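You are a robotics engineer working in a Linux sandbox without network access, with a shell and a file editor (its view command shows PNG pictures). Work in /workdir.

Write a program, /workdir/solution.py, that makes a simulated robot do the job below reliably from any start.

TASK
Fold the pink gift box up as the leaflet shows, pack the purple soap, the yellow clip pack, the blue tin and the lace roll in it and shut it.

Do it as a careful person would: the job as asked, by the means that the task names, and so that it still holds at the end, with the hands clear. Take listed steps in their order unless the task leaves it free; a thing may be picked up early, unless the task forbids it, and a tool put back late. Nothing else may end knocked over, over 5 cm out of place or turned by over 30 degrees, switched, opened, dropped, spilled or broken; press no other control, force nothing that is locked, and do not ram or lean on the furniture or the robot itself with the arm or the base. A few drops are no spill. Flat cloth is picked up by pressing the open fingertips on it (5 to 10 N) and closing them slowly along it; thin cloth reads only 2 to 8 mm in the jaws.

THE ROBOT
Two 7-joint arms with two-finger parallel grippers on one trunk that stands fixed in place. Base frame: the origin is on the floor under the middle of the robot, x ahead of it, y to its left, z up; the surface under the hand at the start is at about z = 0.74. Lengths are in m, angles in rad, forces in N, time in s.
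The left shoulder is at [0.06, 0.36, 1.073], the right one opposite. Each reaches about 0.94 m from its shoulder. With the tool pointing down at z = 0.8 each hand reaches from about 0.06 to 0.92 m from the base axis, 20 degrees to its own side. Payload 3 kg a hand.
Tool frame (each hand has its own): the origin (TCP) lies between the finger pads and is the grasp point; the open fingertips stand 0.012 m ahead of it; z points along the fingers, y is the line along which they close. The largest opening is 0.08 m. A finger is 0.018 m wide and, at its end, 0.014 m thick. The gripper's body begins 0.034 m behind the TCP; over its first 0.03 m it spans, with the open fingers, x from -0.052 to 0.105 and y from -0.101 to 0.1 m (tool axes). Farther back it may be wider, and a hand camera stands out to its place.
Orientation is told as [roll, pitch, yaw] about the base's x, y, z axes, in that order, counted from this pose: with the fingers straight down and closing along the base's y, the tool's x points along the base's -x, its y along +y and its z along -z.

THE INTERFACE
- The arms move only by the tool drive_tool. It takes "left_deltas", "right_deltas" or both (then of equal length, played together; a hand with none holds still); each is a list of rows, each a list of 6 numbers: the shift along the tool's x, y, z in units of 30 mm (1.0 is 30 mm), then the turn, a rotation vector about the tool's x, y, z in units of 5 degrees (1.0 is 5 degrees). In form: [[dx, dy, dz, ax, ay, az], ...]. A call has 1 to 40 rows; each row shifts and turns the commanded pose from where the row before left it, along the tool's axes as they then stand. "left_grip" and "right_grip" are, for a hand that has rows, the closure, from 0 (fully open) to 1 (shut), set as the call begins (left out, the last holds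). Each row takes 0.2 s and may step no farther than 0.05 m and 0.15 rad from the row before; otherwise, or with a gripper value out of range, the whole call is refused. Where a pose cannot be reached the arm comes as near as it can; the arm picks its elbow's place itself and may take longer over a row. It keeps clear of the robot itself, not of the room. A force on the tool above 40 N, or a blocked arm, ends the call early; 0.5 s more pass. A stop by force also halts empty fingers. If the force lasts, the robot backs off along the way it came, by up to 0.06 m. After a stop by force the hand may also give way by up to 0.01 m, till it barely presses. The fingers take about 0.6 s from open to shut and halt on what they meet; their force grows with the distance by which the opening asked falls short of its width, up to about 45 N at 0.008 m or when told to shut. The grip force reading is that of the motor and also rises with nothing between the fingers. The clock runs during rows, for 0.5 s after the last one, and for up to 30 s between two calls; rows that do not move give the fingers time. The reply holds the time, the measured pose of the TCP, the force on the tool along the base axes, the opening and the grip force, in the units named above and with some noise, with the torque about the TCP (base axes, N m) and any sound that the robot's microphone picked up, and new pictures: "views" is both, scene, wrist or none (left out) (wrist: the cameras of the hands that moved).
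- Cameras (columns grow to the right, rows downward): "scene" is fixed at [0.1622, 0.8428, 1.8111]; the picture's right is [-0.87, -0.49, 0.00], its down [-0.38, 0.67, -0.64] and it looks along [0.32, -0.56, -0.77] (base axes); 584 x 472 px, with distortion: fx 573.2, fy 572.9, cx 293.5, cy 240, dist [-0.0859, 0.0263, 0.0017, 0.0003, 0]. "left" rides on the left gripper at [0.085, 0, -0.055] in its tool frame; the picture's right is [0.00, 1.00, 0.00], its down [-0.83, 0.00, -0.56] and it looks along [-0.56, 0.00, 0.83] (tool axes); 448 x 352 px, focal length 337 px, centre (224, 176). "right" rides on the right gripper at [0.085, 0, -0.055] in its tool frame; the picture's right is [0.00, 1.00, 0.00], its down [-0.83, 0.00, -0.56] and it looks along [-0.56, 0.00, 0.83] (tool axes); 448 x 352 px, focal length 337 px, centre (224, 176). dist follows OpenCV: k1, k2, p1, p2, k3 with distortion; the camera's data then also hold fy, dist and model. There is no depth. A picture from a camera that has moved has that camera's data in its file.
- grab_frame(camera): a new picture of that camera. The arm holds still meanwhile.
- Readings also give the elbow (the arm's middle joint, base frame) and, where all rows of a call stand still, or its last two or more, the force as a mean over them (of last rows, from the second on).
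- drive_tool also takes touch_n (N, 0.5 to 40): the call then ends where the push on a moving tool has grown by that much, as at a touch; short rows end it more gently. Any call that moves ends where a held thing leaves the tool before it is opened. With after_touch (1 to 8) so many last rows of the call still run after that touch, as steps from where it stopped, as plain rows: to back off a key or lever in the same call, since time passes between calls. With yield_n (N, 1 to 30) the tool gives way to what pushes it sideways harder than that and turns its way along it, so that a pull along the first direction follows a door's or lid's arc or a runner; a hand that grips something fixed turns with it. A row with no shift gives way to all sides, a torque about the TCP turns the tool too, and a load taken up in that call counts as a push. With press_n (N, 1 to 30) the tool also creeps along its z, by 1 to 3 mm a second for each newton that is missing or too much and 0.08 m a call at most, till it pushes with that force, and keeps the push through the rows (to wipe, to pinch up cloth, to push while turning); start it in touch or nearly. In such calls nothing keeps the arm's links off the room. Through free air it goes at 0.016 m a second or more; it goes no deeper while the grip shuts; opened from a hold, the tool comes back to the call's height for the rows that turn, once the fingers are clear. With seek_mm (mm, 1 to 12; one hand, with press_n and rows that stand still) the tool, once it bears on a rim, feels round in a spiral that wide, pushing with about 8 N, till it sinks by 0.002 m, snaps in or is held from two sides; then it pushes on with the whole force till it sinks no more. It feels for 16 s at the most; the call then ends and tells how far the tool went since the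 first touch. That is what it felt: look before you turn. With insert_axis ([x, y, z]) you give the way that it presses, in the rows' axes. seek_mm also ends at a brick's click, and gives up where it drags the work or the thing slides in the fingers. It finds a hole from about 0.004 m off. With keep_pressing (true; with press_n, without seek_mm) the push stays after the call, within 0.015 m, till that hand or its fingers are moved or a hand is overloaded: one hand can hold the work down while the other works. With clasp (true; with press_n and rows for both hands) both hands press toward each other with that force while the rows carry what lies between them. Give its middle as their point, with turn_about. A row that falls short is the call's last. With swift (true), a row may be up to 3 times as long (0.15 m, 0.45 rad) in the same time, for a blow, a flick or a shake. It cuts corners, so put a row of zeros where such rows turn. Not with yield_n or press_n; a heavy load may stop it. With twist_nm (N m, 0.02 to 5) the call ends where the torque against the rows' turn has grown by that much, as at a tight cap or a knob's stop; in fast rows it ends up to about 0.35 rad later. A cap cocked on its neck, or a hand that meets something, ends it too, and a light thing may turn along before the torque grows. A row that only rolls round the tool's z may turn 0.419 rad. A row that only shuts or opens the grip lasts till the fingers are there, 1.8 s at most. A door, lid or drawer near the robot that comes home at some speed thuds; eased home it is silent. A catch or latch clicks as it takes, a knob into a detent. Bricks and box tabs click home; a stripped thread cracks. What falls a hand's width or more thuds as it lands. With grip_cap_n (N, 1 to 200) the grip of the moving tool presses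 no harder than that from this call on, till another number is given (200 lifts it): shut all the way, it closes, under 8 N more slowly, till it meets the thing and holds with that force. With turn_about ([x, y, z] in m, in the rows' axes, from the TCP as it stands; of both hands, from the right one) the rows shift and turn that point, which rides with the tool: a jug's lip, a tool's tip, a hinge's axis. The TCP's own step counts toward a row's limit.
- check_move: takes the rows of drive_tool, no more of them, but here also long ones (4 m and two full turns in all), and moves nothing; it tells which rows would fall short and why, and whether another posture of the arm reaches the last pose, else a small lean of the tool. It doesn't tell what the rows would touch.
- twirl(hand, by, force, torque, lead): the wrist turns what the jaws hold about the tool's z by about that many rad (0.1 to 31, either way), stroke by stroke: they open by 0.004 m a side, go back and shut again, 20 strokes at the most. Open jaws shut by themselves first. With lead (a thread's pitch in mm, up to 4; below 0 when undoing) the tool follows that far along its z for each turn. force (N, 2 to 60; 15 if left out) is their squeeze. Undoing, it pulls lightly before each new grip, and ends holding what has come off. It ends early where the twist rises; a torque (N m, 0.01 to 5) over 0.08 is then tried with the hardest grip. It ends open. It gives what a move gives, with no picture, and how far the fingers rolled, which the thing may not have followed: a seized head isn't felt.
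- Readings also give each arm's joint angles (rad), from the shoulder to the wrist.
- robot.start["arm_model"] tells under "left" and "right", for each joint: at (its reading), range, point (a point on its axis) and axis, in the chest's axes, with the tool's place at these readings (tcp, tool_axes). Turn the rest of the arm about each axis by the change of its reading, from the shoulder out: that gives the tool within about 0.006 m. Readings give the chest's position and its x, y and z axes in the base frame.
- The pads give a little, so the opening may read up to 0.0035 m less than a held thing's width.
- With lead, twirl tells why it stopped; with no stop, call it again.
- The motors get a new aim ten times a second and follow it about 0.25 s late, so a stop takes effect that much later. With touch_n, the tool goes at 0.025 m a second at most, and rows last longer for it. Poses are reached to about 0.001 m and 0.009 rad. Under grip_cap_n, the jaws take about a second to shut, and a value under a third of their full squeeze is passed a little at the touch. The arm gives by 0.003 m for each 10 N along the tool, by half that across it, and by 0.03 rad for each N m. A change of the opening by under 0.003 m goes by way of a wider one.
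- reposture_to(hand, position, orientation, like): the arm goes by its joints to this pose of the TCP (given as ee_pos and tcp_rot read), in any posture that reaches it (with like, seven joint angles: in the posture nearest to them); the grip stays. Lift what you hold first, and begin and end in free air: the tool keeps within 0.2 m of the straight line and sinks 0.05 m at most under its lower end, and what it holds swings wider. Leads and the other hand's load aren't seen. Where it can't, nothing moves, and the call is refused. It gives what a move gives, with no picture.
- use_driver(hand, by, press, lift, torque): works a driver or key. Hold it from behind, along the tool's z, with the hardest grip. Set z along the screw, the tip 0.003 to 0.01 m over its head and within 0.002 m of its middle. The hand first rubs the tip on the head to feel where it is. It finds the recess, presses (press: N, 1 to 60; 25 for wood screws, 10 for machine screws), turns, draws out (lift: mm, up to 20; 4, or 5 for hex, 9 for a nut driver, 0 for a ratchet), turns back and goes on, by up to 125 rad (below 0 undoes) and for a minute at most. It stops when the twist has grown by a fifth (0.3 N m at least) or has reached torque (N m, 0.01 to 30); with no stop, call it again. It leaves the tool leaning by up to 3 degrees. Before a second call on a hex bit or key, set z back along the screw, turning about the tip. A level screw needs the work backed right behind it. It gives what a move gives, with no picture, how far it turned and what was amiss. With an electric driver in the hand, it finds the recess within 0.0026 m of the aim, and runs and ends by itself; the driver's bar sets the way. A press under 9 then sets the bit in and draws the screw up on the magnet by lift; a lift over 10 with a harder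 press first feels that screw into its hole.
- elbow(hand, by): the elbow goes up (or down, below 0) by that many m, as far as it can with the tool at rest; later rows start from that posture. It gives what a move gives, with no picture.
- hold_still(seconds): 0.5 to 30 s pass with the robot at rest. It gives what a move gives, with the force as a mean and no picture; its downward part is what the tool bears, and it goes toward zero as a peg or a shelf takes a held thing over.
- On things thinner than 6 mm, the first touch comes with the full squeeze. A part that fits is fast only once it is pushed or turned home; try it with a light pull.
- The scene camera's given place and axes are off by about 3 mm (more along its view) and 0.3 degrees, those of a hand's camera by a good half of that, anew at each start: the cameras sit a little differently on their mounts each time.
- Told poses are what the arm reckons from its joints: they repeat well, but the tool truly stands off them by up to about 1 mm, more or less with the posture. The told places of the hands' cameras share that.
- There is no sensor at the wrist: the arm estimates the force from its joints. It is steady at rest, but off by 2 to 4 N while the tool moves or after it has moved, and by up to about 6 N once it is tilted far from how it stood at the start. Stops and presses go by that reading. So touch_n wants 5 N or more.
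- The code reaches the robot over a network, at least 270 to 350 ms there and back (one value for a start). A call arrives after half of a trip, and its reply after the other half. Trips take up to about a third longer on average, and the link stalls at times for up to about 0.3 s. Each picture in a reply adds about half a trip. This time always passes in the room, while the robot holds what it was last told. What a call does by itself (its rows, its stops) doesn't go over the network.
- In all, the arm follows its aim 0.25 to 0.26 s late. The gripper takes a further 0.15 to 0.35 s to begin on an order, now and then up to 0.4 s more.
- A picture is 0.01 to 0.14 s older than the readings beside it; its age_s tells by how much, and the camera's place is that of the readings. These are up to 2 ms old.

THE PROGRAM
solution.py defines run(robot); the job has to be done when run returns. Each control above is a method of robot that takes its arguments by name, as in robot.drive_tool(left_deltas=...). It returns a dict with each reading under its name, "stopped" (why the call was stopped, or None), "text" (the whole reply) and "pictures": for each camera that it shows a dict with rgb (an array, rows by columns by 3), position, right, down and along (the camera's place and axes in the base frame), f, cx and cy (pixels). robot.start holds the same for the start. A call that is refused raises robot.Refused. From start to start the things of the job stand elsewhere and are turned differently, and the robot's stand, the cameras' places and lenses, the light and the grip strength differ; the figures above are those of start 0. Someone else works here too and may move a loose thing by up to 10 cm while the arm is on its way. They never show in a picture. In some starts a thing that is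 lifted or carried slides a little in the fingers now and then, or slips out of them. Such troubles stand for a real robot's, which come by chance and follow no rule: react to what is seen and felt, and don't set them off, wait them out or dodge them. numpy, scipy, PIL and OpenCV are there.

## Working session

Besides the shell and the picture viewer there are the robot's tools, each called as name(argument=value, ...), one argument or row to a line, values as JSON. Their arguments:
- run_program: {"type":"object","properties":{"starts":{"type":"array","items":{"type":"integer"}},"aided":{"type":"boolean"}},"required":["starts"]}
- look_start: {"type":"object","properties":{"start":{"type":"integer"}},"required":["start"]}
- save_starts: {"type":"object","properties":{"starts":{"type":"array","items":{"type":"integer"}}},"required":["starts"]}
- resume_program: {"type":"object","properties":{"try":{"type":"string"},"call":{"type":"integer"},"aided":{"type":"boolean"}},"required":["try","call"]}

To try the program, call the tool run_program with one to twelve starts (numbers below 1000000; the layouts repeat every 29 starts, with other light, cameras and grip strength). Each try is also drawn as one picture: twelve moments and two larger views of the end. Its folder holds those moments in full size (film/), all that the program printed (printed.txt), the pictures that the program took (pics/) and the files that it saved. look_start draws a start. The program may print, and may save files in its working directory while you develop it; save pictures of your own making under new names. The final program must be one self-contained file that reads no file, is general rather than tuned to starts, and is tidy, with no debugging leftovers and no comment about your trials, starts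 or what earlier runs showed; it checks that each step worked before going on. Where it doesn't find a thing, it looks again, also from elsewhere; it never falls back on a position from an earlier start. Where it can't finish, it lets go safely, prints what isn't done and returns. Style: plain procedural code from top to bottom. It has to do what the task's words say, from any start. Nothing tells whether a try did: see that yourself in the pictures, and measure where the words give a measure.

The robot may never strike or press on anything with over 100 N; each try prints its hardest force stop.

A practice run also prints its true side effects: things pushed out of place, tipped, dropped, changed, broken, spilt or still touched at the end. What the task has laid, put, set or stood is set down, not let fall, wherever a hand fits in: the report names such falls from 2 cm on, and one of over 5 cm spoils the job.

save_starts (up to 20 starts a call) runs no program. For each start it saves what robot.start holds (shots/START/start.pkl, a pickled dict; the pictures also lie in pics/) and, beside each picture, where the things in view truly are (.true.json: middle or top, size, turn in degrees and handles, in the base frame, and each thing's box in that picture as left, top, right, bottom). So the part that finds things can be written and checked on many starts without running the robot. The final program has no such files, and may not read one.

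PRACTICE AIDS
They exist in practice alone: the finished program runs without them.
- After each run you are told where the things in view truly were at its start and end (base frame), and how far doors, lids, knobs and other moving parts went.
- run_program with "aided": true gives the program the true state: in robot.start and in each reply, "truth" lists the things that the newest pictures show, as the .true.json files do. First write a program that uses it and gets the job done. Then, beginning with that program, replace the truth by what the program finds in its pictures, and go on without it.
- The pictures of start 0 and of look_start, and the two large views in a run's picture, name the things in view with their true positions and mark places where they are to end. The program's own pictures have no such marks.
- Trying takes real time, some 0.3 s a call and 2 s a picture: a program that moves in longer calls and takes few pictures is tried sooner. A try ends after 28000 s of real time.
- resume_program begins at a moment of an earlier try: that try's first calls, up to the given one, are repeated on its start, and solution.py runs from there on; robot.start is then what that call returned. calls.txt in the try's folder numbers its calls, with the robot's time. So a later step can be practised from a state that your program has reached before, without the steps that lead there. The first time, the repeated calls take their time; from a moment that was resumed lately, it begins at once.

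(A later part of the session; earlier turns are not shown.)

run_program(
  starts=[0,7,14,17,20,22,26,2,3,5,9,23],
  aided=true,
)

```text
start 0: the program ran to its end; ended at 1149 s after 395 calls; force stops 0; side effects: none; picture: runs/077_start0/film.png
truly, at the start (base frame, m): pink gift box middle [0.49, 0.182, 0.741], turned -12.0 degrees; purple soap middle [0.723, -0.079, 0.757], turned -89.0 degrees; pink gift box inside top [0.49, 0.184, 0.743], turned -12.0 degrees; yellow clip pack middle [0.725, -0.163, 0.756], turned -89.0 degrees; blue tin middle [0.634, -0.165, 0.757], turned -89.0 degrees; lace roll middle [0.632, -0.081, 0.757], turned -89.0 degrees; pink gift box front wall middle [0.47, 0.093, 0.741], turned to -0.0 degrees (shut 90.0, open 0.0); board of goods middle [0.681, -0.122, 0.744], turned -89.0 degrees; pink gift box wall top middle [0.464, 0.065, 0.741], turned to -0.0 degrees (shut 90.0, open 0.0); pink gift box right side middle [0.603, 0.158, 0.741], turned to 0.0 degrees (shut 90.0, open 0.0); pink gift box back wall middle [0.509, 0.271, 0.741], turned to -0.0 degrees (shut 90.0, open 0.0); pink gift box right front ear middle [0.584, 0.067, 0.741], turned to -0.0 degrees (shut 90.0, open 0.0); pink gift box inner wall middle [0.459, 0.039, 0.741], turned to -0.0 degrees (shut 90.0, open 0.0); pink gift box left side middle [0.376, 0.206, 0.741], turned to 0.0 degrees (shut 90.0, open 0.0); pink gift box right back ear middle [0.622, 0.246, 0.741], turned to 0.0 degrees (shut 90.0, open 0.0); pink gift box left front ear middle [0.357, 0.116, 0.741], turned to -0.0 degrees (shut 90.0, open 0.0)
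truly, at the end (base frame, m): pink gift box middle [0.482, 0.084, 0.741], turned -71.0 degrees; pink gift box left lid wing middle [0.456, 0.168, 0.771], turned to 87.8 degrees (shut 90.0, open 0.0); pink gift box right lid wing middle [0.513, 0.002, 0.771], turned to 87.8 degrees (shut 90.0, open 0.0); pink gift box left side middle [0.453, 0.171, 0.766], turned to 89.3 degrees (shut 90.0, open 0.0); pink gift box right side middle [0.512, -0.002, 0.766], turned to 89.6 degrees (shut 90.0, open 0.0); pink gift box left back ear middle [0.521, 0.166, 0.766], turned to 89.6 degrees (shut 90.0, open 0.0); pink gift box right front ear middle [0.442, 0.005, 0.766], turned to 89.6 degrees (shut 90.0, open 0.0); pink gift box wall top middle [0.422, 0.064, 0.791], turned to 81.2 degrees (shut 90.0, open 0.0); pink gift box lid middle [0.487, 0.086, 0.789], turned to 91.5 degrees (shut 90.0, open 0.0); pink gift box lid flap middle [0.432, 0.067, 0.768], turned to 99.6 degrees (shut 90.0, open 0.0); pink gift box inner wall middle [0.426, 0.065, 0.767], turned to 97.8 degrees (shut 90.0, open 0.0); pink gift box back wall middle [0.545, 0.106, 0.766], turned to 90.0 degrees (shut 90.0, open 0.0); pink gift box front wall middle [0.419, 0.063, 0.766], turned to 89.5 degrees (shut 90.0, open 0.0); board of goods middle [0.681, -0.122, 0.744], turned -89.0 degrees
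truly, parts that move: pink gift box front wall turns from 90 (shut) to 0 (open) degrees: -0 at the start, -0.1 to 90.5 on the way, 89.5 at the end; pink gift box wall top turns from 90 (shut) to 0 (open) degrees: -0 at the start, -0 to 98.1 on the way, 81.2 at the end; pink gift box right side turns from 90 (shut) to 0 (open) degrees: 0 at the start, 0 to 135.1 on the way, 89.6 at the end; pink gift box back wall turns from 90 (shut) to 0 (open) degrees: -0 at the start, -0.8 to 90.5 on the way, 90 at the end; pink gift box right front ear turns from 90 (shut) to 0 (open) degrees: -0 at the start, -1.6 to 151.4 on the way, 89.6 at the end; pink gift box inner wall turns from 90 (shut) to 0 (open) degrees: -0 at the start, -0 to 110.4 on the way, 97.8 at the end; pink gift box left side turns from 90 (shut) to 0 (open) degrees: 0 at the start, -0.1 to 135.5 on the way, 89.3 at the end; pink gift box right back ear turns from 90 (shut) to 0 (open) degrees: 0 at the start, -1.6 to 150 on the way, 89.6 at the end
wings: the box is not where it was
wings: the box is not where it was
The box is folded, packed and shut.

start 7: the program ran to its end; ended at 1134 s after 383 calls; force stops 0; side effects: none; picture: runs/077_start7/film.png
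truly, at the start (base frame, m): pink gift box middle [0.581, 0.207, 0.741], turned 1.0 degrees; purple soap middle [0.559, -0.118, 0.757], turned 61.0 degrees; pink gift box inside top [0.581, 0.209, 0.743], turned 1.0 degrees; yellow clip pack middle [0.6, -0.045, 0.756], turned 61.0 degrees; blue tin middle [0.68, -0.09, 0.757], turned 61.0 degrees; lace roll middle [0.639, -0.163, 0.757], turned 61.0 degrees; board of goods middle [0.617, -0.103, 0.744], turned 61.0 degrees; pink gift box left side middle [0.464, 0.205, 0.741], turned to 0.0 degrees (shut 90.0, open 0.0); pink gift box left back ear middle [0.463, 0.296, 0.741], turned to 0.0 degrees (shut 90.0, open 0.0); pink gift box left front ear middle [0.466, 0.113, 0.741], turned to -0.0 degrees (shut 90.0, open 0.0); pink gift box back wall middle [0.579, 0.298, 0.741], turned to -0.0 degrees (shut 90.0, open 0.0); pink gift box front wall middle [0.582, 0.116, 0.741], turned to -0.0 degrees (shut 90.0, open 0.0); pink gift box left lid wing middle [0.473, 0.386, 0.741], turned to 0.0 degrees (shut 90.0, open 0.0); pink gift box wall top middle [0.582, 0.088, 0.741], turned to -0.0 degrees (shut 90.0, open 0.0); pink gift box inner wall middle [0.583, 0.06, 0.741], turned to -0.0 degrees (shut 90.0, open 0.0); pink gift box lid middle [0.578, 0.384, 0.741], turned to -0.0 degrees (shut 90.0, open 0.0)
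truly, at the end (base frame, m): pink gift box middle [0.478, 0.105, 0.741], turned -71.0 degrees; pink gift box left lid wing middle [0.452, 0.189, 0.77], turned to 87.8 degrees (shut 90.0, open 0.0); pink gift box left side middle [0.448, 0.192, 0.766], turned to 89.5 degrees (shut 90.0, open 0.0); pink gift box right lid wing middle [0.51, 0.023, 0.77], turned to 87.8 degrees (shut 90.0, open 0.0); pink gift box right side middle [0.508, 0.018, 0.766], turned to 89.5 degrees (shut 90.0, open 0.0); pink gift box left back ear middle [0.517, 0.186, 0.766], turned to 89.6 degrees (shut 90.0, open 0.0); pink gift box right front ear middle [0.438, 0.025, 0.766], turned to 89.6 degrees (shut 90.0, open 0.0); pink gift box wall top middle [0.418, 0.084, 0.791], turned to 83.0 degrees (shut 90.0, open 0.0); pink gift box lid middle [0.483, 0.107, 0.788], turned to 92.7 degrees (shut 90.0, open 0.0); pink gift box inner wall middle [0.421, 0.085, 0.767], turned to 96.1 degrees (shut 90.0, open 0.0); pink gift box back wall middle [0.541, 0.127, 0.766], turned to 89.5 degrees (shut 90.0, open 0.0); pink gift box lid flap middle [0.429, 0.088, 0.766], turned to 100.1 degrees (shut 90.0, open 0.0); pink gift box front wall middle [0.415, 0.083, 0.766], turned to 89.5 degrees (shut 90.0, open 0.0); board of goods middle [0.617, -0.103, 0.744], turned 61.0 degrees
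truly, parts that move: pink gift box left side turns from 90 (shut) to 0 (open) degrees: 0 at the start, 0 to 134.1 on the way, 89.5 at the end; pink gift box left back ear turns from 90 (shut) to 0 (open) degrees: 0 at the start, 0 to 149.5 on the way, 89.6 at the end; pink gift box left front ear turns from 90 (shut) to 0 (open) degrees: -0 at the start, -0 to 151.7 on the way, 89.6 at the end; pink gift box back wall turns from 90 (shut) to 0 (open) degrees: -0 at the start, -0.7 to 90.5 on the way, 89.5 at the end; pink gift box front wall turns from 90 (shut) to 0 (open) degrees: -0 at the start, -0.2 to 90.5 on the way, 89.5 at the end; pink gift box left lid wing turns from 90 (shut) to 0 (open) degrees: 0 at the start, 0 to 95.6 on the way, 87.8 at the end; pink gift box wall top turns from 90 (shut) to 0 (open) degrees: -0 at the start, -0 to 98.3 on the way, 83 at the end; pink gift box inner wall turns from 90 (shut) to 0 (open) degrees: -0 at the start, -0.3 to 108.6 on the way, 96.1 at the end
right side: an arm fell short
wings: the box is not where it was
The box is folded, packed and shut.

start 14: the program ran to its end; ended at 1196 s after 416 calls; force stops 0; side effects: none; picture: runs/077_start14/film.png
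truly, at the start (base frame, m): pink gift box middle [0.483, 0.289, 0.741], turned 13.0 degrees; purple soap middle [0.627, -0.072, 0.757], turned 70.0 degrees; pink gift box inside top [0.483, 0.29, 0.743], turned 13.0 degrees; yellow clip pack middle [0.656, 0.007, 0.756], turned 70.0 degrees; blue tin middle [0.741, -0.025, 0.757], turned 70.0 degrees; lace roll middle [0.712, -0.104, 0.757], turned 70.0 degrees; pink gift box right back ear middle [0.577, 0.403, 0.741], turned to 0.0 degrees (shut 90.0, open 0.0); pink gift box back wall middle [0.463, 0.378, 0.741], turned to -0.0 degrees (shut 90.0, open 0.0); pink gift box right side middle [0.597, 0.314, 0.741], turned to 0.0 degrees (shut 90.0, open 0.0); pink gift box right lid wing middle [0.547, 0.488, 0.741], turned to 0.0 degrees (shut 90.0, open 0.0); pink gift box lid middle [0.445, 0.462, 0.741], turned to -0.0 degrees (shut 90.0, open 0.0); pink gift box right front ear middle [0.617, 0.224, 0.741], turned to -0.0 degrees (shut 90.0, open 0.0); pink gift box front wall middle [0.503, 0.2, 0.741], turned to -0.0 degrees (shut 90.0, open 0.0); pink gift box wall top middle [0.509, 0.172, 0.741], turned to -0.0 degrees (shut 90.0, open 0.0); pink gift box left back ear middle [0.35, 0.352, 0.741], turned to 0.0 degrees (shut 90.0, open 0.0); pink gift box left side middle [0.37, 0.263, 0.741], turned to 0.0 degrees (shut 90.0, open 0.0)
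truly, at the end (base frame, m): pink gift box middle [0.511, 0.122, 0.741], turned -60.0 degrees; pink gift box left back ear middle [0.534, 0.209, 0.766], turned to 89.9 degrees (shut 90.0, open 0.0); pink gift box left lid wing middle [0.47, 0.2, 0.77], turned to 87.8 degrees (shut 90.0, open 0.0); pink gift box left side middle [0.465, 0.202, 0.766], turned to 89.5 degrees (shut 90.0, open 0.0); pink gift box right lid wing middle [0.557, 0.048, 0.77], turned to 87.8 degrees (shut 90.0, open 0.0); pink gift box right side middle [0.556, 0.042, 0.766], turned to 89.4 degrees (shut 90.0, open 0.0); pink gift box wall top middle [0.455, 0.091, 0.791], turned to 80.5 degrees (shut 90.0, open 0.0); pink gift box lid middle [0.515, 0.125, 0.788], turned to 92.7 degrees (shut 90.0, open 0.0); pink gift box back wall middle [0.569, 0.155, 0.766], turned to 89.4 degrees (shut 90.0, open 0.0); pink gift box inner wall middle [0.459, 0.092, 0.768], turned to 98.5 degrees (shut 90.0, open 0.0); pink gift box front wall middle [0.453, 0.089, 0.766], turned to 89.5 degrees (shut 90.0, open 0.0); pink gift box lid flap middle [0.466, 0.096, 0.766], turned to 99.7 degrees (shut 90.0, open 0.0); board of goods middle [0.682, -0.048, 0.744], turned 70.0 degrees; box leaflet middle [0.918, 0.233, 0.873], turned -90.0 degrees
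truly, parts that move: pink gift box right back ear turns from 90 (shut) to 0 (open) degrees: 0 at the start, -2.4 to 150 on the way, 89.5 at the end; pink gift box back wall turns from 90 (shut) to 0 (open) degrees: -0 at the start, -0.5 to 90.5 on the way, 89.4 at the end; pink gift box right side turns from 90 (shut) to 0 (open) degrees: 0 at the start, 0 to 135.6 on the way, 89.4 at the end; pink gift box right lid wing turns from 90 (shut) to 0 (open) degrees: 0 at the start, 0 to 96.9 on the way, 87.8 at the end; pink gift box lid turns from 90 (shut) to 0 (open) degrees: -0 at the start, -0.1 to 92.7 on the way, 92.7 at the end; pink gift box right front ear turns from 90 (shut) to 0 (open) degrees: -0 at the start, -2.4 to 151.8 on the way, 89.6 at the end; pink gift box front wall turns from 90 (shut) to 0 (open) degrees: -0 at the start, -0.2 to 90.5 on the way, 89.5 at the end; pink gift box wall top turns from 90 (shut) to 0 (open) degrees: -0 at the start, -0 to 98.2 on the way, 80.5 at the end
on the way to a look: an arm fell short
on the way to a look: an arm fell short
blue tin: an arm fell short
on the way to a look: an arm fell short
on the way to a look: an arm fell short
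blue tin: an arm fell short
on the way to a look: an arm fell short
on the way to a look: an arm fell short
The box is folded, packed and shut.

start 17: the program ran to its end; ended at 609 s after 214 calls; force stops 0; side effects: none; picture: runs/077_start17/film.png
truly, at the start (base frame, m): pink gift box middle [0.631, 0.223, 0.741], turned 13.0 degrees; purple soap middle [0.498, -0.2, 0.757], turned 45.0 degrees; pink gift box inside top [0.63, 0.225, 0.743], turned 13.0 degrees; yellow clip pack middle [0.557, -0.14, 0.756], turned 45.0 degrees; blue tin middle [0.621, -0.204, 0.757], turned 45.0 degrees; lace roll middle [0.562, -0.264, 0.757], turned 45.0 degrees; pink gift box left side middle [0.518, 0.196, 0.741], turned to 0.0 degrees (shut 90.0, open 0.0); pink gift box left front ear middle [0.539, 0.106, 0.741], turned to -0.0 degrees (shut 90.0, open 0.0); pink gift box left back ear middle [0.497, 0.284, 0.741], turned to 0.0 degrees (shut 90.0, open 0.0); pink gift box front wall middle [0.652, 0.134, 0.741], turned to -0.0 degrees (shut 90.0, open 0.0); board of goods middle [0.558, -0.2, 0.744], turned 45.0 degrees; pink gift box back wall middle [0.61, 0.312, 0.741], turned to -0.0 degrees (shut 90.0, open 0.0); pink gift box wall top middle [0.658, 0.107, 0.741], turned to -0.0 degrees (shut 90.0, open 0.0); pink gift box left lid wing middle [0.487, 0.374, 0.741], turned to 0.0 degrees (shut 90.0, open 0.0); pink gift box inner wall middle [0.664, 0.08, 0.741], turned to -0.0 degrees (shut 90.0, open 0.0); pink gift box lid middle [0.59, 0.395, 0.741], turned to -0.0 degrees (shut 90.0, open 0.0)
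truly, at the end (base frame, m): pink gift box middle [0.533, 0.085, 0.742], turned -91.0 degrees; purple soap middle [0.498, -0.2, 0.757], turned 45.0 degrees; pink gift box inside top [0.535, 0.085, 0.743], turned -91.0 degrees; yellow clip pack middle [0.557, -0.14, 0.756], turned 45.0 degrees; blue tin middle [0.621, -0.204, 0.757], turned 45.0 degrees; lace roll middle [0.562, -0.264, 0.757], turned 45.0 degrees; pink gift box right back ear middle [0.598, 0.02, 0.766], turned to 84.6 degrees (shut 90.0, open 0.0); pink gift box left back ear middle [0.598, 0.149, 0.767], turned to 87.9 degrees (shut 90.0, open 0.0); pink gift box right side middle [0.532, -0.007, 0.766], turned to 89.9 degrees (shut 90.0, open 0.0); pink gift box left side middle [0.534, 0.177, 0.766], turned to 88.8 degrees (shut 90.0, open 0.0); pink gift box right lid wing middle [0.713, -0.015, 0.756], turned to 51.4 degrees (shut 90.0, open 0.0); pink gift box left lid wing middle [0.714, 0.182, 0.755], turned to 49.0 degrees (shut 90.0, open 0.0); board of goods middle [0.558, -0.2, 0.744], turned 45.0 degrees; pink gift box back wall middle [0.625, 0.084, 0.742], turned to -0.0 degrees (shut 90.0, open 0.0); pink gift box wall top middle [0.47, 0.085, 0.791], turned to 81.4 degrees (shut 90.0, open 0.0); pink gift box lid middle [0.711, 0.083, 0.741], turned to 0.0 degrees (shut 90.0, open 0.0)
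truly, parts that move: pink gift box left side turns from 90 (shut) to 0 (open) degrees: 0 at the start, 0 to 134.2 on the way, 88.8 at the end; pink gift box left front ear turns from 90 (shut) to 0 (open) degrees: -0 at the start, -0.2 to 149.1 on the way, 89.6 at the end; pink gift box left back ear turns from 90 (shut) to 0 (open) degrees: 0 at the start, -0.2 to 149.2 on the way, 87.9 at the end; pink gift box front wall turns from 90 (shut) to 0 (open) degrees: -0 at the start, -0 to 90.5 on the way, 89.5 at the end; pink gift box back wall turns from 90 (shut) to 0 (open) degrees: -0 at the start, -0.6 to 0.4 on the way, -0 at the end; pink gift box wall top turns from 90 (shut) to 0 (open) degrees: -0 at the start, -0 to 98.2 on the way, 81.4 at the end; pink gift box left lid wing turns from 90 (shut) to 0 (open) degrees: 0 at the start, 0 to 92.1 on the way, 49 at the end; pink gift box inner wall turns from 90 (shut) to 0 (open) degrees: -0 at the start, -0 to 109.4 on the way, 97.6 at the end
right side: the box is not where it was
right side: the box is not where it was
flap: the box is not where it was
flap: the box is not where it was
flap: the box is not where it was
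Stopped: the flap could not be folded. Not done: folding the box, packing the goods, shutting the lid.

start 20: the program ran to its end; ended at 838 s after 308 calls; force stops 0; side effects: none; picture: runs/077_start20/film.png
truly, at the start (base frame, m): pink gift box middle [0.507, 0.323, 0.741], turned 51.0 degrees; purple soap middle [0.521, -0.179, 0.757], turned -161.0 degrees; pink gift box inside top [0.505, 0.324, 0.743], turned 51.0 degrees; yellow clip pack middle [0.442, -0.206, 0.756], turned -161.0 degrees; blue tin middle [0.412, -0.12, 0.757], turned -161.0 degrees; lace roll middle [0.492, -0.093, 0.757], turned -161.0 degrees; pink gift box left side middle [0.433, 0.233, 0.741], turned to 0.0 degrees (shut 90.0, open 0.0); board of goods middle [0.468, -0.152, 0.744], turned -161.0 degrees; pink gift box left front ear middle [0.505, 0.174, 0.741], turned to -0.0 degrees (shut 90.0, open 0.0); pink gift box left back ear middle [0.363, 0.29, 0.741], turned to 0.0 degrees (shut 90.0, open 0.0); pink gift box front wall middle [0.577, 0.265, 0.741], turned to -0.0 degrees (shut 90.0, open 0.0); pink gift box back wall middle [0.436, 0.38, 0.741], turned to -0.0 degrees (shut 90.0, open 0.0); pink gift box wall top middle [0.599, 0.247, 0.741], turned to -0.0 degrees (shut 90.0, open 0.0); pink gift box inner wall middle [0.62, 0.23, 0.741], turned to -0.0 degrees (shut 90.0, open 0.0); pink gift box left lid wing middle [0.301, 0.355, 0.741], turned to 0.0 degrees (shut 90.0, open 0.0); pink gift box lid middle [0.37, 0.435, 0.741], turned to -0.0 degrees (shut 90.0, open 0.0)
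truly, at the end (base frame, m): pink gift box middle [0.522, 0.16, 0.741], turned -60.0 degrees; purple soap middle [0.521, -0.179, 0.757], turned -161.0 degrees; pink gift box inside top [0.524, 0.161, 0.743], turned -60.0 degrees; yellow clip pack middle [0.442, -0.206, 0.756], turned -161.0 degrees; blue tin middle [0.412, -0.12, 0.757], turned -161.0 degrees; lace roll middle [0.492, -0.094, 0.757], turned -161.0 degrees; board of goods middle [0.468, -0.152, 0.744], turned -161.0 degrees; pink gift box left lid wing middle [0.599, 0.318, 0.823], turned to 52.5 degrees (shut 90.0, open 0.0); pink gift box right side middle [0.568, 0.081, 0.766], turned to 90.2 degrees (shut 90.0, open 0.0); pink gift box wall top middle [0.467, 0.128, 0.791], turned to 81.7 degrees (shut 90.0, open 0.0); pink gift box front wall middle [0.464, 0.127, 0.766], turned to 89.5 degrees (shut 90.0, open 0.0); pink gift box inner wall middle [0.47, 0.13, 0.767], turned to 97.4 degrees (shut 90.0, open 0.0); pink gift box left side middle [0.476, 0.239, 0.766], turned to 89.9 degrees (shut 90.0, open 0.0); pink gift box left back ear middle [0.545, 0.248, 0.766], turned to 88.4 degrees (shut 90.0, open 0.0); pink gift box lid flap middle [0.68, 0.251, 0.863], turned to 102.7 degrees (shut 90.0, open 0.0); pink gift box right back ear middle [0.609, 0.137, 0.766], turned to 88.9 degrees (shut 90.0, open 0.0)
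truly, parts that move: pink gift box left side turns from 90 (shut) to 0 (open) degrees: 0 at the start, 0 to 134.1 on the way, 89.9 at the end; pink gift box left front ear turns from 90 (shut) to 0 (open) degrees: -0 at the start, -0 to 151.9 on the way, 89.6 at the end; pink gift box left back ear turns from 90 (shut) to 0 (open) degrees: 0 at the start, -0.1 to 150.2 on the way, 88.4 at the end; pink gift box front wall turns from 90 (shut) to 0 (open) degrees: -0 at the start, -0.1 to 90.5 on the way, 89.5 at the end; pink gift box back wall turns from 90 (shut) to 0 (open) degrees: -0 at the start, -0.6 to 33.8 on the way, 33.7 at the end; pink gift box wall top turns from 90 (shut) to 0 (open) degrees: -0 at the start, -0 to 98.2 on the way, 81.7 at the end; pink gift box inner wall turns from 90 (shut) to 0 (open) degrees: -0 at the start, -0 to 108.7 on the way, 97.4 at the end; pink gift box left lid wing turns from 90 (shut) to 0 (open) degrees: 0 at the start, 0 to 98.5 on the way, 52.5 at the end
yellow clip pack: it is not where it was
yellow clip pack: it is not where it was
yellow clip pack: it is not where it was
yellow clip pack: it is not where it was
yellow clip pack: it is not where it was
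yellow clip pack: it is not where it was
Stopped: the yellow clip pack could not be packed. Not done: packing the goods, shutting the lid.

start 22: the program ran to its end; ended at 1095 s after 376 calls; force stops 0; side effects: none; picture: runs/077_start22/film.png
truly, at the start (base frame, m): pink gift box middle [0.644, 0.156, 0.741], turned -30.0 degrees; purple soap middle [0.64, -0.241, 0.757], turned 173.0 degrees; pink gift box inside top [0.644, 0.157, 0.743], turned -30.0 degrees; yellow clip pack middle [0.557, -0.231, 0.756], turned 173.0 degrees; blue tin middle [0.568, -0.141, 0.757], turned 173.0 degrees; lace roll middle [0.651, -0.151, 0.757], turned 173.0 degrees; pink gift box left side middle [0.543, 0.213, 0.741], turned to 0.0 degrees (shut 90.0, open 0.0); pink gift box left front ear middle [0.497, 0.132, 0.741], turned to -0.0 degrees (shut 90.0, open 0.0); board of goods middle [0.603, -0.193, 0.744], turned 173.0 degrees; pink gift box front wall middle [0.599, 0.076, 0.741], turned to -0.0 degrees (shut 90.0, open 0.0); pink gift box wall top middle [0.585, 0.052, 0.741], turned to -0.0 degrees (shut 90.0, open 0.0); pink gift box left back ear middle [0.587, 0.292, 0.741], turned to 0.0 degrees (shut 90.0, open 0.0); pink gift box inner wall middle [0.571, 0.028, 0.741], turned to -0.0 degrees (shut 90.0, open 0.0); pink gift box back wall middle [0.689, 0.235, 0.741], turned to -0.0 degrees (shut 90.0, open 0.0); pink gift box right side middle [0.745, 0.098, 0.741], turned to 0.0 degrees (shut 90.0, open 0.0); pink gift box right front ear middle [0.699, 0.018, 0.741], turned to -0.0 degrees (shut 90.0, open 0.0)
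truly, at the end (base frame, m): pink gift box middle [0.462, 0.089, 0.741], turned -73.0 degrees; pink gift box left lid wing middle [0.44, 0.174, 0.771], turned to 87.8 degrees (shut 90.0, open 0.0); pink gift box right lid wing middle [0.489, 0.006, 0.771], turned to 87.8 degrees (shut 90.0, open 0.0); pink gift box left side middle [0.436, 0.177, 0.766], turned to 89.4 degrees (shut 90.0, open 0.0); pink gift box right side middle [0.488, 0.001, 0.766], turned to 89.6 degrees (shut 90.0, open 0.0); pink gift box left back ear middle [0.504, 0.169, 0.766], turned to 90.0 degrees (shut 90.0, open 0.0); pink gift box right front ear middle [0.419, 0.011, 0.766], turned to 89.6 degrees (shut 90.0, open 0.0); pink gift box wall top middle [0.401, 0.071, 0.791], turned to 81.8 degrees (shut 90.0, open 0.0); pink gift box lid middle [0.467, 0.09, 0.789], turned to 91.7 degrees (shut 90.0, open 0.0); pink gift box lid flap middle [0.413, 0.074, 0.768], turned to 101.9 degrees (shut 90.0, open 0.0); pink gift box inner wall middle [0.405, 0.072, 0.767], turned to 97.3 degrees (shut 90.0, open 0.0); pink gift box back wall middle [0.526, 0.108, 0.766], turned to 89.8 degrees (shut 90.0, open 0.0); pink gift box front wall middle [0.398, 0.07, 0.766], turned to 89.5 degrees (shut 90.0, open 0.0); board of goods middle [0.603, -0.193, 0.744], turned 173.0 degrees
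truly, parts that move: pink gift box left side turns from 90 (shut) to 0 (open) degrees: 0 at the start, 0 to 134.1 on the way, 89.4 at the end; pink gift box left front ear turns from 90 (shut) to 0 (open) degrees: -0 at the start, -0 to 151.2 on the way, 89.6 at the end; pink gift box front wall turns from 90 (shut) to 0 (open) degrees: -0 at the start, -2.3 to 90.6 on the way, 89.5 at the end; pink gift box wall top turns from 90 (shut) to 0 (open) degrees: -0 at the start, -0.1 to 98.2 on the way, 81.8 at the end; pink gift box left back ear turns from 90 (shut) to 0 (open) degrees: 0 at the start, 0 to 151.9 on the way, 90 at the end; pink gift box inner wall turns from 90 (shut) to 0 (open) degrees: -0 at the start, -0 to 108.4 on the way, 97.3 at the end; pink gift box back wall turns from 90 (shut) to 0 (open) degrees: -0 at the start, -0.6 to 90.5 on the way, 89.8 at the end; pink gift box right side turns from 90 (shut) to 0 (open) degrees: 0 at the start, 0 to 134.9 on the way, 89.6 at the end
The box is folded, packed and shut.

start 26: the program ran to its end; ended at 664 s after 233 calls; force stops 0; side effects: none; picture: runs/077_start26/film.png
truly, at the start (base frame, m): pink gift box middle [0.519, 0.229, 0.741], turned -6.0 degrees; purple soap middle [0.554, -0.127, 0.757], turned -121.0 degrees; pink gift box inside top [0.519, 0.231, 0.743], turned -6.0 degrees; yellow clip pack middle [0.512, -0.199, 0.756], turned -121.0 degrees; blue tin middle [0.433, -0.153, 0.757], turned -121.0 degrees; lace roll middle [0.476, -0.08, 0.757], turned -121.0 degrees; pink gift box right back ear middle [0.644, 0.308, 0.741], turned to 0.0 degrees (shut 90.0, open 0.0); pink gift box back wall middle [0.528, 0.32, 0.741], turned to -0.0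 degrees (shut 90.0, open 0.0); pink gift box right lid wing middle [0.642, 0.398, 0.741], turned to 0.0 degrees (shut 90.0, open 0.0); pink gift box lid middle [0.537, 0.406, 0.741], turned to -0.0 degrees (shut 90.0, open 0.0); board of goods middle [0.496, -0.141, 0.744], turned -121.0 degrees; pink gift box right side middle [0.635, 0.218, 0.741], turned to 0.0 degrees (shut 90.0, open 0.0); pink gift box lid flap middle [0.545, 0.487, 0.741], turned to 0.0 degrees (shut 90.0, open 0.0); pink gift box left lid wing middle [0.433, 0.419, 0.741], turned to 0.0 degrees (shut 90.0, open 0.0); pink gift box left back ear middle [0.413, 0.332, 0.741], turned to 0.0 degrees (shut 90.0, open 0.0); pink gift box left side middle [0.403, 0.241, 0.741], turned to 0.0 degrees (shut 90.0, open 0.0)
truly, at the end (base frame, m): pink gift box middle [0.459, 0.231, 0.742], turned -49.0 degrees; purple soap middle [0.554, -0.127, 0.757], turned -121.0 degrees; pink gift box inside top [0.46, 0.232, 0.743], turned -49.0 degrees; yellow clip pack middle [0.512, -0.199, 0.756], turned -121.0 degrees; blue tin middle [0.433, -0.153, 0.757], turned -121.0 degrees; lace roll middle [0.476, -0.08, 0.757], turned -121.0 degrees; pink gift box right side middle [0.521, 0.158, 0.766], turned to 79.8 degrees (shut 90.0, open 0.0); pink gift box right back ear middle [0.552, 0.221, 0.771], turned to 87.4 degrees (shut 90.0, open 0.0); pink gift box right front ear middle [0.454, 0.138, 0.771], turned to 87.7 degrees (shut 90.0, open 0.0); pink gift box inner wall middle [0.402, 0.181, 0.796], turned to 71.5 degrees (shut 90.0, open 0.0); pink gift box left lid wing middle [0.526, 0.428, 0.742], turned to 0.8 degrees (shut 90.0, open 0.0); pink gift box wall top middle [0.385, 0.167, 0.784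], turned to 33.2 degrees (shut 90.0, open 0.0); pink gift box lid flap middle [0.654, 0.4, 0.742], turned to 1.3 degrees (shut 90.0, open 0.0); pink gift box front wall middle [0.397, 0.177, 0.761], turned to 51.9 degrees (shut 90.0, open 0.0); pink gift box back wall middle [0.528, 0.29, 0.742], turned to -0.2 degrees (shut 90.0, open 0.0); pink gift box lid middle [0.593, 0.347, 0.742], turned to 0.2 degrees (shut 90.0, open 0.0)
truly, parts that move: pink gift box right back ear turns from 90 (shut) to 0 (open) degrees: 0 at the start, -1.7 to 150.4 on the way, 87.4 at the end; pink gift box back wall turns from 90 (shut) to 0 (open) degrees: -0 at the start, -0.7 to 0.3 on the way, -0.2 at the end; pink gift box right lid wing turns from 90 (shut) to 0 (open) degrees: 0 at the start, 0 to 0.2 on the way, 0.2 at the end; pink gift box lid turns from 90 (shut) to 0 (open) degrees: -0 at the start, -0 to 0.2 on the way, 0.2 at the end; pink gift box right side turns from 90 (shut) to 0 (open) degrees: 0 at the start, 0 to 135.2 on the way, 79.8 at the end; pink gift box lid flap turns from 90 (shut) to 0 (open) degrees: 0 at the start, 0 to 1.3 on the way, 1.3 at the end; pink gift box left lid wing turns from 90 (shut) to 0 (open) degrees: 0 at the start, 0 to 0.9 on the way, 0.8 at the end; pink gift box left back ear turns from 90 (shut) to 0 (open) degrees: 0 at the start, -3.6 to 149.7 on the way, 87.9 at the end
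Stopped: the front wall did not lock. Not done: folding the box, packing the goods, shutting the lid.

start 2: the program ran to its end; ended at 1097 s after 381 calls; force stops 0; side effects: none; picture: runs/077_start2/film.png
truly, at the start (base frame, m): pink gift box middle [0.531, 0.086, 0.741], turned -102.0 degrees; purple soap middle [0.638, -0.267, 0.757], turned 89.0 degrees; pink gift box inside top [0.533, 0.085, 0.743], turned -102.0 degrees; yellow clip pack middle [0.64, -0.183, 0.756], turned 89.0 degrees; blue tin middle [0.731, -0.184, 0.757], turned 89.0 degrees; lace roll middle [0.729, -0.268, 0.757], turned 89.0 degrees; pink gift box left back ear middle [0.644, 0.18, 0.741], turned to 0.0 degrees (shut 90.0, open 0.0); pink gift box left lid wing middle [0.729, 0.151, 0.741], turned to 0.0 degrees (shut 90.0, open 0.0); pink gift box back wall middle [0.62, 0.067, 0.741], turned to -0.0 degrees (shut 90.0, open 0.0); pink gift box left side middle [0.555, 0.199, 0.741], turned to 0.0 degrees (shut 90.0, open 0.0); pink gift box lid middle [0.704, 0.049, 0.741], turned to -0.0 degrees (shut 90.0, open 0.0); board of goods middle [0.682, -0.226, 0.744], turned 89.0 degrees; pink gift box right side middle [0.507, -0.028, 0.741], turned to 0.0 degrees (shut 90.0, open 0.0); pink gift box lid flap middle [0.784, 0.032, 0.741], turned to 0.0 degrees (shut 90.0, open 0.0); pink gift box left front ear middle [0.465, 0.218, 0.741], turned to -0.0 degrees (shut 90.0, open 0.0); pink gift box right back ear middle [0.596, -0.047, 0.741], turned to 0.0 degrees (shut 90.0, open 0.0)
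truly, at the end (base frame, m): pink gift box middle [0.471, 0.134, 0.741], turned -50.0 degrees; purple soap middle [0.479, 0.136, 0.752], turned 130.0 degrees; pink gift box inside top [0.472, 0.136, 0.743], turned -50.0 degrees; yellow clip pack middle [0.513, 0.091, 0.751], turned 130.0 degrees; blue tin middle [0.418, 0.163, 0.752], turned 84.0 degrees; lace roll middle [0.455, 0.194, 0.752], turned 92.0 degrees; pink gift box left lid wing middle [0.52, 0.304, 0.823], turned to 51.0 degrees (shut 90.0, open 0.0); pink gift box lid flap middle [0.612, 0.252, 0.862], turned to 102.8 degrees (shut 90.0, open 0.0); pink gift box lid middle [0.589, 0.232, 0.811], turned to 2.9 degrees (shut 90.0, open 0.0); pink gift box right side middle [0.53, 0.064, 0.766], turned to 90.0 degrees (shut 90.0, open 0.0); pink gift box right front ear middle [0.462, 0.046, 0.766], turned to 89.6 degrees (shut 90.0, open 0.0); pink gift box wall top middle [0.422, 0.094, 0.791], turned to 82.2 degrees (shut 90.0, open 0.0); pink gift box right back ear middle [0.561, 0.126, 0.766], turned to 89.1 degrees (shut 90.0, open 0.0); pink gift box left back ear middle [0.479, 0.225, 0.766], turned to 88.7 degrees (shut 90.0, open 0.0); pink gift box right lid wing middle [0.647, 0.152, 0.823], turned to 49.6 degrees (shut 90.0, open 0.0); pink gift box inner wall middle [0.425, 0.096, 0.767], turned to 96.9 degrees (shut 90.0, open 0.0)
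truly, parts that move: pink gift box left back ear turns from 90 (shut) to 0 (open) degrees: 0 at the start, -2 to 150.5 on the way, 88.7 at the end; pink gift box left lid wing turns from 90 (shut) to 0 (open) degrees: 0 at the start, 0 to 95.3 on the way, 51 at the end; pink gift box back wall turns from 90 (shut) to 0 (open) degrees: -0 at the start, -0.7 to 37.2 on the way, 37.1 at the end; pink gift box left side turns from 90 (shut) to 0 (open) degrees: 0 at the start, -0.1 to 135.4 on the way, 89.7 at the end; pink gift box lid turns from 90 (shut) to 0 (open) degrees: -0 at the start, -0.1 to 13.1 on the way, 2.9 at the end; pink gift box right side turns from 90 (shut) to 0 (open) degrees: 0 at the start, 0 to 136.4 on the way, 90 at the end; pink gift box lid flap turns from 90 (shut) to 0 (open) degrees: 0 at the start, 0 to 172 on the way, 102.8 at the end; pink gift box left front ear turns from 90 (shut) to 0 (open) degrees: -0 at the start, -2 to 151.2 on the way, 89.6 at the end
right wing: the box is not where it was
right wing: the box is not where it was
back wall: the box is not where it was
blue tin: the box is not where it was
wings: the box is not where it was
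wings: the box is not where it was
wings: the box is not where it was
wings: the box is not where it was
Stopped: the lid would not stay shut. Not done: shutting the lid.

start 3: the program ran to its end; ended at 1143 s after 382 calls; force stops 0; side effects: none; picture: runs/077_start3/film.png
truly, at the start (base frame, m): pink gift box middle [0.552, 0.088, 0.741], turned 32.0 degrees; purple soap middle [0.6, -0.355, 0.757], turned -176.0 degrees; pink gift box inside top [0.551, 0.089, 0.743], turned 32.0 degrees; yellow clip pack middle [0.516, -0.36, 0.756], turned -176.0 degrees; blue tin middle [0.51, -0.27, 0.757], turned -176.0 degrees; lace roll middle [0.594, -0.264, 0.757], turned -176.0 degrees; board of goods middle [0.555, -0.315, 0.744], turned -176.0 degrees; pink gift box front wall middle [0.6, 0.01, 0.741], turned to -0.0 degrees (shut 90.0, open 0.0); pink gift box wall top middle [0.615, -0.013, 0.741], turned to -0.0 degrees (shut 90.0, open 0.0); pink gift box inner wall middle [0.629, -0.037, 0.741], turned to -0.0 degrees (shut 90.0, open 0.0); pink gift box right front ear middle [0.699, 0.071, 0.741], turned to -0.0 degrees (shut 90.0, open 0.0); pink gift box left front ear middle [0.502, -0.052, 0.741], turned to -0.0 degrees (shut 90.0, open 0.0); pink gift box right side middle [0.65, 0.149, 0.741], turned to 0.0 degrees (shut 90.0, open 0.0); box leaflet middle [0.869, 0.104, 0.873], turned -88.0 degrees; pink gift box left side middle [0.453, 0.027, 0.741], turned to 0.0 degrees (shut 90.0, open 0.0); pink gift box back wall middle [0.504, 0.166, 0.741], turned to -0.0 degrees (shut 90.0, open 0.0)
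truly, at the end (base frame, m): pink gift box middle [0.448, 0.091, 0.741], turned -72.0 degrees; pink gift box left lid wing middle [0.423, 0.175, 0.771], turned to 87.9 degrees (shut 90.0, open 0.0); pink gift box left side middle [0.42, 0.178, 0.766], turned to 89.9 degrees (shut 90.0, open 0.0); pink gift box right lid wing middle [0.477, 0.008, 0.771], turned to 87.8 degrees (shut 90.0, open 0.0); pink gift box right side middle [0.476, 0.004, 0.766], turned to 89.4 degrees (shut 90.0, open 0.0); pink gift box left back ear middle [0.488, 0.171, 0.766], turned to 90.0 degrees (shut 90.0, open 0.0); pink gift box right front ear middle [0.407, 0.012, 0.766], turned to 89.6 degrees (shut 90.0, open 0.0); pink gift box wall top middle [0.388, 0.071, 0.791], turned to 81.8 degrees (shut 90.0, open 0.0); pink gift box lid middle [0.453, 0.093, 0.789], turned to 91.5 degrees (shut 90.0, open 0.0); pink gift box back wall middle [0.511, 0.112, 0.766], turned to 90.1 degrees (shut 90.0, open 0.0); pink gift box lid flap middle [0.398, 0.075, 0.767], turned to 99.1 degrees (shut 90.0, open 0.0); pink gift box inner wall middle [0.391, 0.073, 0.767], turned to 97.3 degrees (shut 90.0, open 0.0); pink gift box front wall middle [0.384, 0.07, 0.766], turned to 89.5 degrees (shut 90.0, open 0.0)
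truly, parts that move: pink gift box front wall turns from 90 (shut) to 0 (open) degrees: -0 at the start, -0 to 90.5 on the way, 89.5 at the end; pink gift box wall top turns from 90 (shut) to 0 (open) degrees: -0 at the start, -0 to 98.3 on the way, 81.8 at the end; pink gift box inner wall turns from 90 (shut) to 0 (open) degrees: -0 at the start, -0 to 108.2 on the way, 97.3 at the end; pink gift box right front ear turns from 90 (shut) to 0 (open) degrees: -0 at the start, -4 to 151.9 on the way, 89.6 at the end; pink gift box left front ear turns from 90 (shut) to 0 (open) degrees: -0 at the start, -1 to 151.5 on the way, 89.6 at the end; pink gift box right side turns from 90 (shut) to 0 (open) degrees: 0 at the start, 0 to 136.5 on the way, 89.4 at the end; pink gift box left side turns from 90 (shut) to 0 (open) degrees: 0 at the start, 0 to 134.7 on the way, 89.9 at the end; pink gift box back wall turns from 90 (shut) to 0 (open) degrees: -0 at the start, -0.6 to 90.5 on the way, 90.1 at the end
The box is folded, packed and shut.

start 5: the program ran to its end; ended at 593 s after 207 calls; force stops 0; side effects: none; picture: runs/077_start5/film.png
truly, at the start (base frame, m): pink gift box middle [0.618, 0.111, 0.741], turned -26.0 degrees; purple soap middle [0.67, -0.258, 0.757], turned 108.0 degrees; pink gift box inside top [0.619, 0.112, 0.743], turned -26.0 degrees; yellow clip pack middle [0.644, -0.178, 0.756], turned 108.0 degrees; blue tin middle [0.731, -0.15, 0.757], turned 108.0 degrees; lace roll middle [0.756, -0.23, 0.757], turned 108.0 degrees; pink gift box left side middle [0.513, 0.161, 0.741], turned to 0.0 degrees (shut 90.0, open 0.0); pink gift box back wall middle [0.657, 0.193, 0.741], turned to -0.0 degrees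 (shut 90.0, open 0.0); pink gift box front wall middle [0.578, 0.029, 0.741], turned to -0.0 degrees (shut 90.0, open 0.0); pink gift box left back ear middle [0.553, 0.243, 0.741], turned to 0.0 degrees (shut 90.0, open 0.0); pink gift box left front ear middle [0.473, 0.078, 0.741], turned to -0.0 degrees (shut 90.0, open 0.0); pink gift box wall top middle [0.566, 0.003, 0.741], turned to -0.0 degrees (shut 90.0, open 0.0); pink gift box right side middle [0.723, 0.061, 0.741], turned to 0.0 degrees (shut 90.0, open 0.0); pink gift box inner wall middle [0.554, -0.021, 0.741], turned to -0.0 degrees (shut 90.0, open 0.0); pink gift box right back ear middle [0.762, 0.142, 0.741], turned to 0.0 degrees (shut 90.0, open 0.0); pink gift box right front ear middle [0.682, -0.023, 0.741], turned to -0.0 degrees (shut 90.0, open 0.0)
truly, at the end (base frame, m): pink gift box middle [0.481, 0.26, 0.742], turned -50.0 degrees; pink gift box inside top [0.482, 0.261, 0.743], turned -50.0 degrees; pink gift box right side middle [0.542, 0.187, 0.766], turned to 80.2 degrees (shut 90.0, open 0.0); pink gift box right front ear middle [0.474, 0.168, 0.771], turned to 88.1 degrees (shut 90.0, open 0.0); pink gift box right back ear middle [0.574, 0.249, 0.77], turned to 87.2 degrees (shut 90.0, open 0.0); pink gift box inner wall middle [0.423, 0.212, 0.796], turned to 72.0 degrees (shut 90.0, open 0.0); pink gift box left lid wing middle [0.552, 0.456, 0.742], turned to 1.0 degrees (shut 90.0, open 0.0); pink gift box wall top middle [0.406, 0.198, 0.784], turned to 32.9 degrees (shut 90.0, open 0.0); pink gift box left back ear middle [0.485, 0.354, 0.771], turned to 88.9 degrees (shut 90.0, open 0.0); pink gift box front wall middle [0.418, 0.208, 0.761], turned to 52.2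 degrees (shut 90.0, open 0.0); pink gift box lid middle [0.617, 0.374, 0.742], turned to -0.3 degrees (shut 90.0, open 0.0); pink gift box lid flap middle [0.68, 0.426, 0.742], turned to 1.2 degrees (shut 90.0, open 0.0); pink gift box back wall middle [0.551, 0.319, 0.742], turned to 0.2 degrees (shut 90.0, open 0.0); pink gift box left front ear middle [0.388, 0.271, 0.771], turned to 87.6 degrees (shut 90.0, open 0.0); pink gift box right lid wing middle [0.686, 0.295, 0.742], turned to 0.7 degrees (shut 90.0, open 0.0); pink gift box left side middle [0.419, 0.334, 0.766], turned to 79.0 degrees (shut 90.0, open 0.0)
truly, parts that move: pink gift box left side turns from 90 (shut) to 0 (open) degrees: 0 at the start, 0 to 134 on the way, 79 at the end; pink gift box back wall turns from 90 (shut) to 0 (open) degrees: -0 at the start, -0.9 to 0.9 on the way, 0.2 at the end; pink gift box front wall turns from 90 (shut) to 0 (open) degrees: -0 at the start, -0.2 to 90.8 on the way, 52.2 at the end; pink gift box left back ear turns from 90 (shut) to 0 (open) degrees: 0 at the start, 0 to 152.4 on the way, 88.9 at the end; pink gift box left front ear turns from 90 (shut) to 0 (open) degrees: -0 at the start, -0 to 153.3 on the way, 87.6 at the end; pink gift box wall top turns from 90 (shut) to 0 (open) degrees: -0 at the start, -0 to 60.5 on the way, 32.9 at the end; pink gift box right side turns from 90 (shut) to 0 (open) degrees: 0 at the start, 0 to 136 on the way, 80.2 at the end; pink gift box inner wall turns from 90 (shut) to 0 (open) degrees: -0 at the start, -0 to 122.1 on the way, 72 at the end
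Stopped: the front wall did not lock. Not done: folding the box, packing the goods, shutting the lid.

start 9: the program ran to its end; ended at 1078 s after 370 calls; force stops 0; side effects: none; picture: runs/077_start9/film.png
truly, at the start (base frame, m): pink gift box middle [0.546, 0.177, 0.741], turned 119.0 degrees; purple soap middle [0.493, -0.081, 0.757], turned -30.0 degrees; pink gift box inside top [0.545, 0.176, 0.743], turned 119.0 degrees; yellow clip pack middle [0.565, -0.123, 0.756], turned -30.0 degrees; blue tin middle [0.52, -0.202, 0.757], turned -30.0 degrees; lace roll middle [0.447, -0.16, 0.757], turned -30.0 degrees; pink gift box back wall middle [0.467, 0.133, 0.741], turned to -0.0 degrees (shut 90.0, open 0.0); pink gift box left side middle [0.603, 0.076, 0.741], turned to -0.0 degrees (shut 90.0, open 0.0); pink gift box left back ear middle [0.523, 0.032, 0.741], turned to 0.0 degrees (shut 90.0, open 0.0); pink gift box front wall middle [0.626, 0.221, 0.741], turned to -0.0 degrees (shut 90.0, open 0.0); pink gift box right side middle [0.49, 0.278, 0.741], turned to 0.0 degrees (shut 90.0, open 0.0); pink gift box wall top middle [0.65, 0.235, 0.741], turned to -0.0 degrees (shut 90.0, open 0.0); pink gift box left front ear middle [0.683, 0.121, 0.741], turned to -0.0 degrees (shut 90.0, open 0.0); pink gift box right back ear middle [0.411, 0.234, 0.741], turned to 0.0 degrees (shut 90.0, open 0.0); pink gift box lid middle [0.391, 0.091, 0.741], turned to -0.0 degrees (shut 90.0, open 0.0); pink gift box inner wall middle [0.674, 0.248, 0.741], turned to 0.0 degrees (shut 90.0, open 0.0)
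truly, at the end (base frame, m): pink gift box middle [0.486, 0.105, 0.741], turned -72.0 degrees; pink gift box left lid wing middle [0.462, 0.189, 0.771], turned to 87.8 degrees (shut 90.0, open 0.0); pink gift box right lid wing middle [0.517, 0.022, 0.771], turned to 87.8 degrees (shut 90.0, open 0.0); pink gift box left side middle [0.457, 0.192, 0.766], turned to 89.4 degrees (shut 90.0, open 0.0); pink gift box right side middle [0.515, 0.018, 0.766], turned to 89.8 degrees (shut 90.0, open 0.0); pink gift box left back ear middle [0.526, 0.186, 0.766], turned to 90.1 degrees (shut 90.0, open 0.0); pink gift box right front ear middle [0.445, 0.026, 0.766], turned to 89.6 degrees (shut 90.0, open 0.0); board of goods middle [0.507, -0.139, 0.744], turned -30.0 degrees; pink gift box wall top middle [0.426, 0.085, 0.791], turned to 81.7 degrees (shut 90.0, open 0.0); pink gift box lid middle [0.492, 0.107, 0.789], turned to 92.1 degrees (shut 90.0, open 0.0); pink gift box lid flap middle [0.436, 0.088, 0.768], turned to 97.6 degrees (shut 90.0, open 0.0); pink gift box inner wall middle [0.429, 0.086, 0.767], turned to 97.3 degrees (shut 90.0, open 0.0); pink gift box front wall middle [0.423, 0.084, 0.766], turned to 89.5 degrees (shut 90.0, open 0.0); pink gift box back wall middle [0.55, 0.126, 0.766], turned to 89.1 degrees (shut 90.0, open 0.0)
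truly, parts that move: pink gift box back wall turns from 90 (shut) to 0 (open) degrees: -0 at the start, -0.7 to 90.5 on the way, 89.1 at the end; pink gift box left side turns from 90 (shut) to 0 (open) degrees: -0 at the start, -0.1 to 134.7 on the way, 89.4 at the end; pink gift box left back ear turns from 90 (shut) to 0 (open) degrees: 0 at the start, -1.2 to 153 on the way, 90.1 at the end; pink gift box front wall turns from 90 (shut) to 0 (open) degrees: -0 at the start, -0.1 to 90.5 on the way, 89.5 at the end; pink gift box right side turns from 90 (shut) to 0 (open) degrees: 0 at the start, 0 to 134.5 on the way, 89.8 at the end; pink gift box wall top turns from 90 (shut) to 0 (open) degrees: -0 at the start, -0 to 97.6 on the way, 81.7 at the end; pink gift box left front ear turns from 90 (shut) to 0 (open) degrees: -0 at the start, -1.2 to 151.9 on the way, 89.6 at the end; pink gift box right back ear turns from 90 (shut) to 0 (open) degrees: 0 at the start, -0.6 to 149.5 on the way, 89.5 at the end
The box is folded, packed and shut.

start 23: the program ran to its end; ended at 1125 s after 394 calls; force stops 0; side effects: none; picture: runs/077_start23/film.png
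truly, at the start (base frame, m): pink gift box middle [0.647, 0.082, 0.741], turned 82.0 degrees; purple soap middle [0.576, -0.22, 0.757], turned -99.0 degrees; pink gift box inside top [0.645, 0.082, 0.743], turned 82.0 degrees; yellow clip pack middle [0.564, -0.303, 0.756], turned -99.0 degrees; blue tin middle [0.474, -0.29, 0.757], turned -99.0 degrees; lace roll middle [0.486, -0.207, 0.757], turned -99.0 degrees; pink gift box back wall middle [0.557, 0.095, 0.741], turned to -0.0 degrees (shut 90.0, open 0.0); pink gift box left back ear middle [0.54, -0.02, 0.741], turned to 0.0 degrees (shut 90.0, open 0.0); pink gift box left lid wing middle [0.454, 0.004, 0.741], turned to 0.0 degrees (shut 90.0, open 0.0); pink gift box lid middle [0.472, 0.108, 0.741], turned to -0.0 degrees (shut 90.0, open 0.0); pink gift box left side middle [0.63, -0.033, 0.741], turned to 0.0 degrees (shut 90.0, open 0.0); pink gift box lid flap middle [0.391, 0.12, 0.741], turned to 0.0 degrees (shut 90.0, open 0.0); pink gift box right lid wing middle [0.484, 0.212, 0.741], turned to 0.0 degrees (shut 90.0, open 0.0); pink gift box right back ear middle [0.574, 0.21, 0.741], turned to 0.0 degrees (shut 90.0, open 0.0); board of goods middle [0.527, -0.256, 0.744], turned -99.0 degrees; pink gift box right side middle [0.664, 0.197, 0.741], turned to 0.0 degrees (shut 90.0, open 0.0)
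truly, at the end (base frame, m): pink gift box middle [0.479, 0.094, 0.741], turned -72.0 degrees; pink gift box left lid wing middle [0.454, 0.178, 0.771], turned to 87.8 degrees (shut 90.0, open 0.0); pink gift box right lid wing middle [0.509, 0.012, 0.771], turned to 87.8 degrees (shut 90.0, open 0.0); pink gift box left side middle [0.451, 0.181, 0.766], turned to 89.6 degrees (shut 90.0, open 0.0); pink gift box right side middle [0.508, 0.007, 0.766], turned to 89.3 degrees (shut 90.0, open 0.0); pink gift box left back ear middle [0.52, 0.175, 0.766], turned to 89.9 degrees (shut 90.0, open 0.0); pink gift box right front ear middle [0.439, 0.015, 0.766], turned to 89.6 degrees (shut 90.0, open 0.0); pink gift box wall top middle [0.419, 0.074, 0.791], turned to 82.3 degrees (shut 90.0, open 0.0); pink gift box lid middle [0.484, 0.096, 0.789], turned to 91.1 degrees (shut 90.0, open 0.0); pink gift box lid flap middle [0.429, 0.078, 0.767], turned to 98.7 degrees (shut 90.0, open 0.0); pink gift box inner wall middle [0.423, 0.076, 0.767], turned to 96.7 degrees (shut 90.0, open 0.0); pink gift box back wall middle [0.543, 0.115, 0.766], turned to 90.4 degrees (shut 90.0, open 0.0); pink gift box front wall middle [0.416, 0.073, 0.766], turned to 89.5 degrees (shut 90.0, open 0.0); board of goods middle [0.527, -0.256, 0.744], turned -99.0 degrees
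truly, parts that move: pink gift box back wall turns from 90 (shut) to 0 (open) degrees: -0 at the start, -0.7 to 90.5 on the way, 90.4 at the end; pink gift box left back ear turns from 90 (shut) to 0 (open) degrees: 0 at the start, -0.9 to 150.9 on the way, 89.9 at the end; pink gift box left lid wing turns from 90 (shut) to 0 (open) degrees: 0 at the start, 0 to 94.2 on the way, 87.8 at the end; pink gift box lid turns from 90 (shut) to 0 (open) degrees: -0 at the start, -0.1 to 91.1 on the way, 91.1 at the end; pink gift box left side turns from 90 (shut) to 0 (open) degrees: 0 at the start, -0.1 to 134.7 on the way, 89.6 at the end; pink gift box lid flap turns from 90 (shut) to 0 (open) degrees: 0 at the start, 0 to 172 on the way, 98.7 at the end; pink gift box right lid wing turns from 90 (shut) to 0 (open) degrees: 0 at the start, 0 to 98.1 on the way, 87.8 at the end; pink gift box right back ear turns from 90 (shut) to 0 (open) degrees: 0 at the start, -2.6 to 149.9 on the way, 89.9 at the end
on the way to a look: an arm fell short
on the way to a look: an arm fell short
on the way to a look: an arm fell short
on the way to a look: an arm fell short
on the way to a look: an arm fell short
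on the way to a look: an arm fell short
The box is folded, packed and shut.
```

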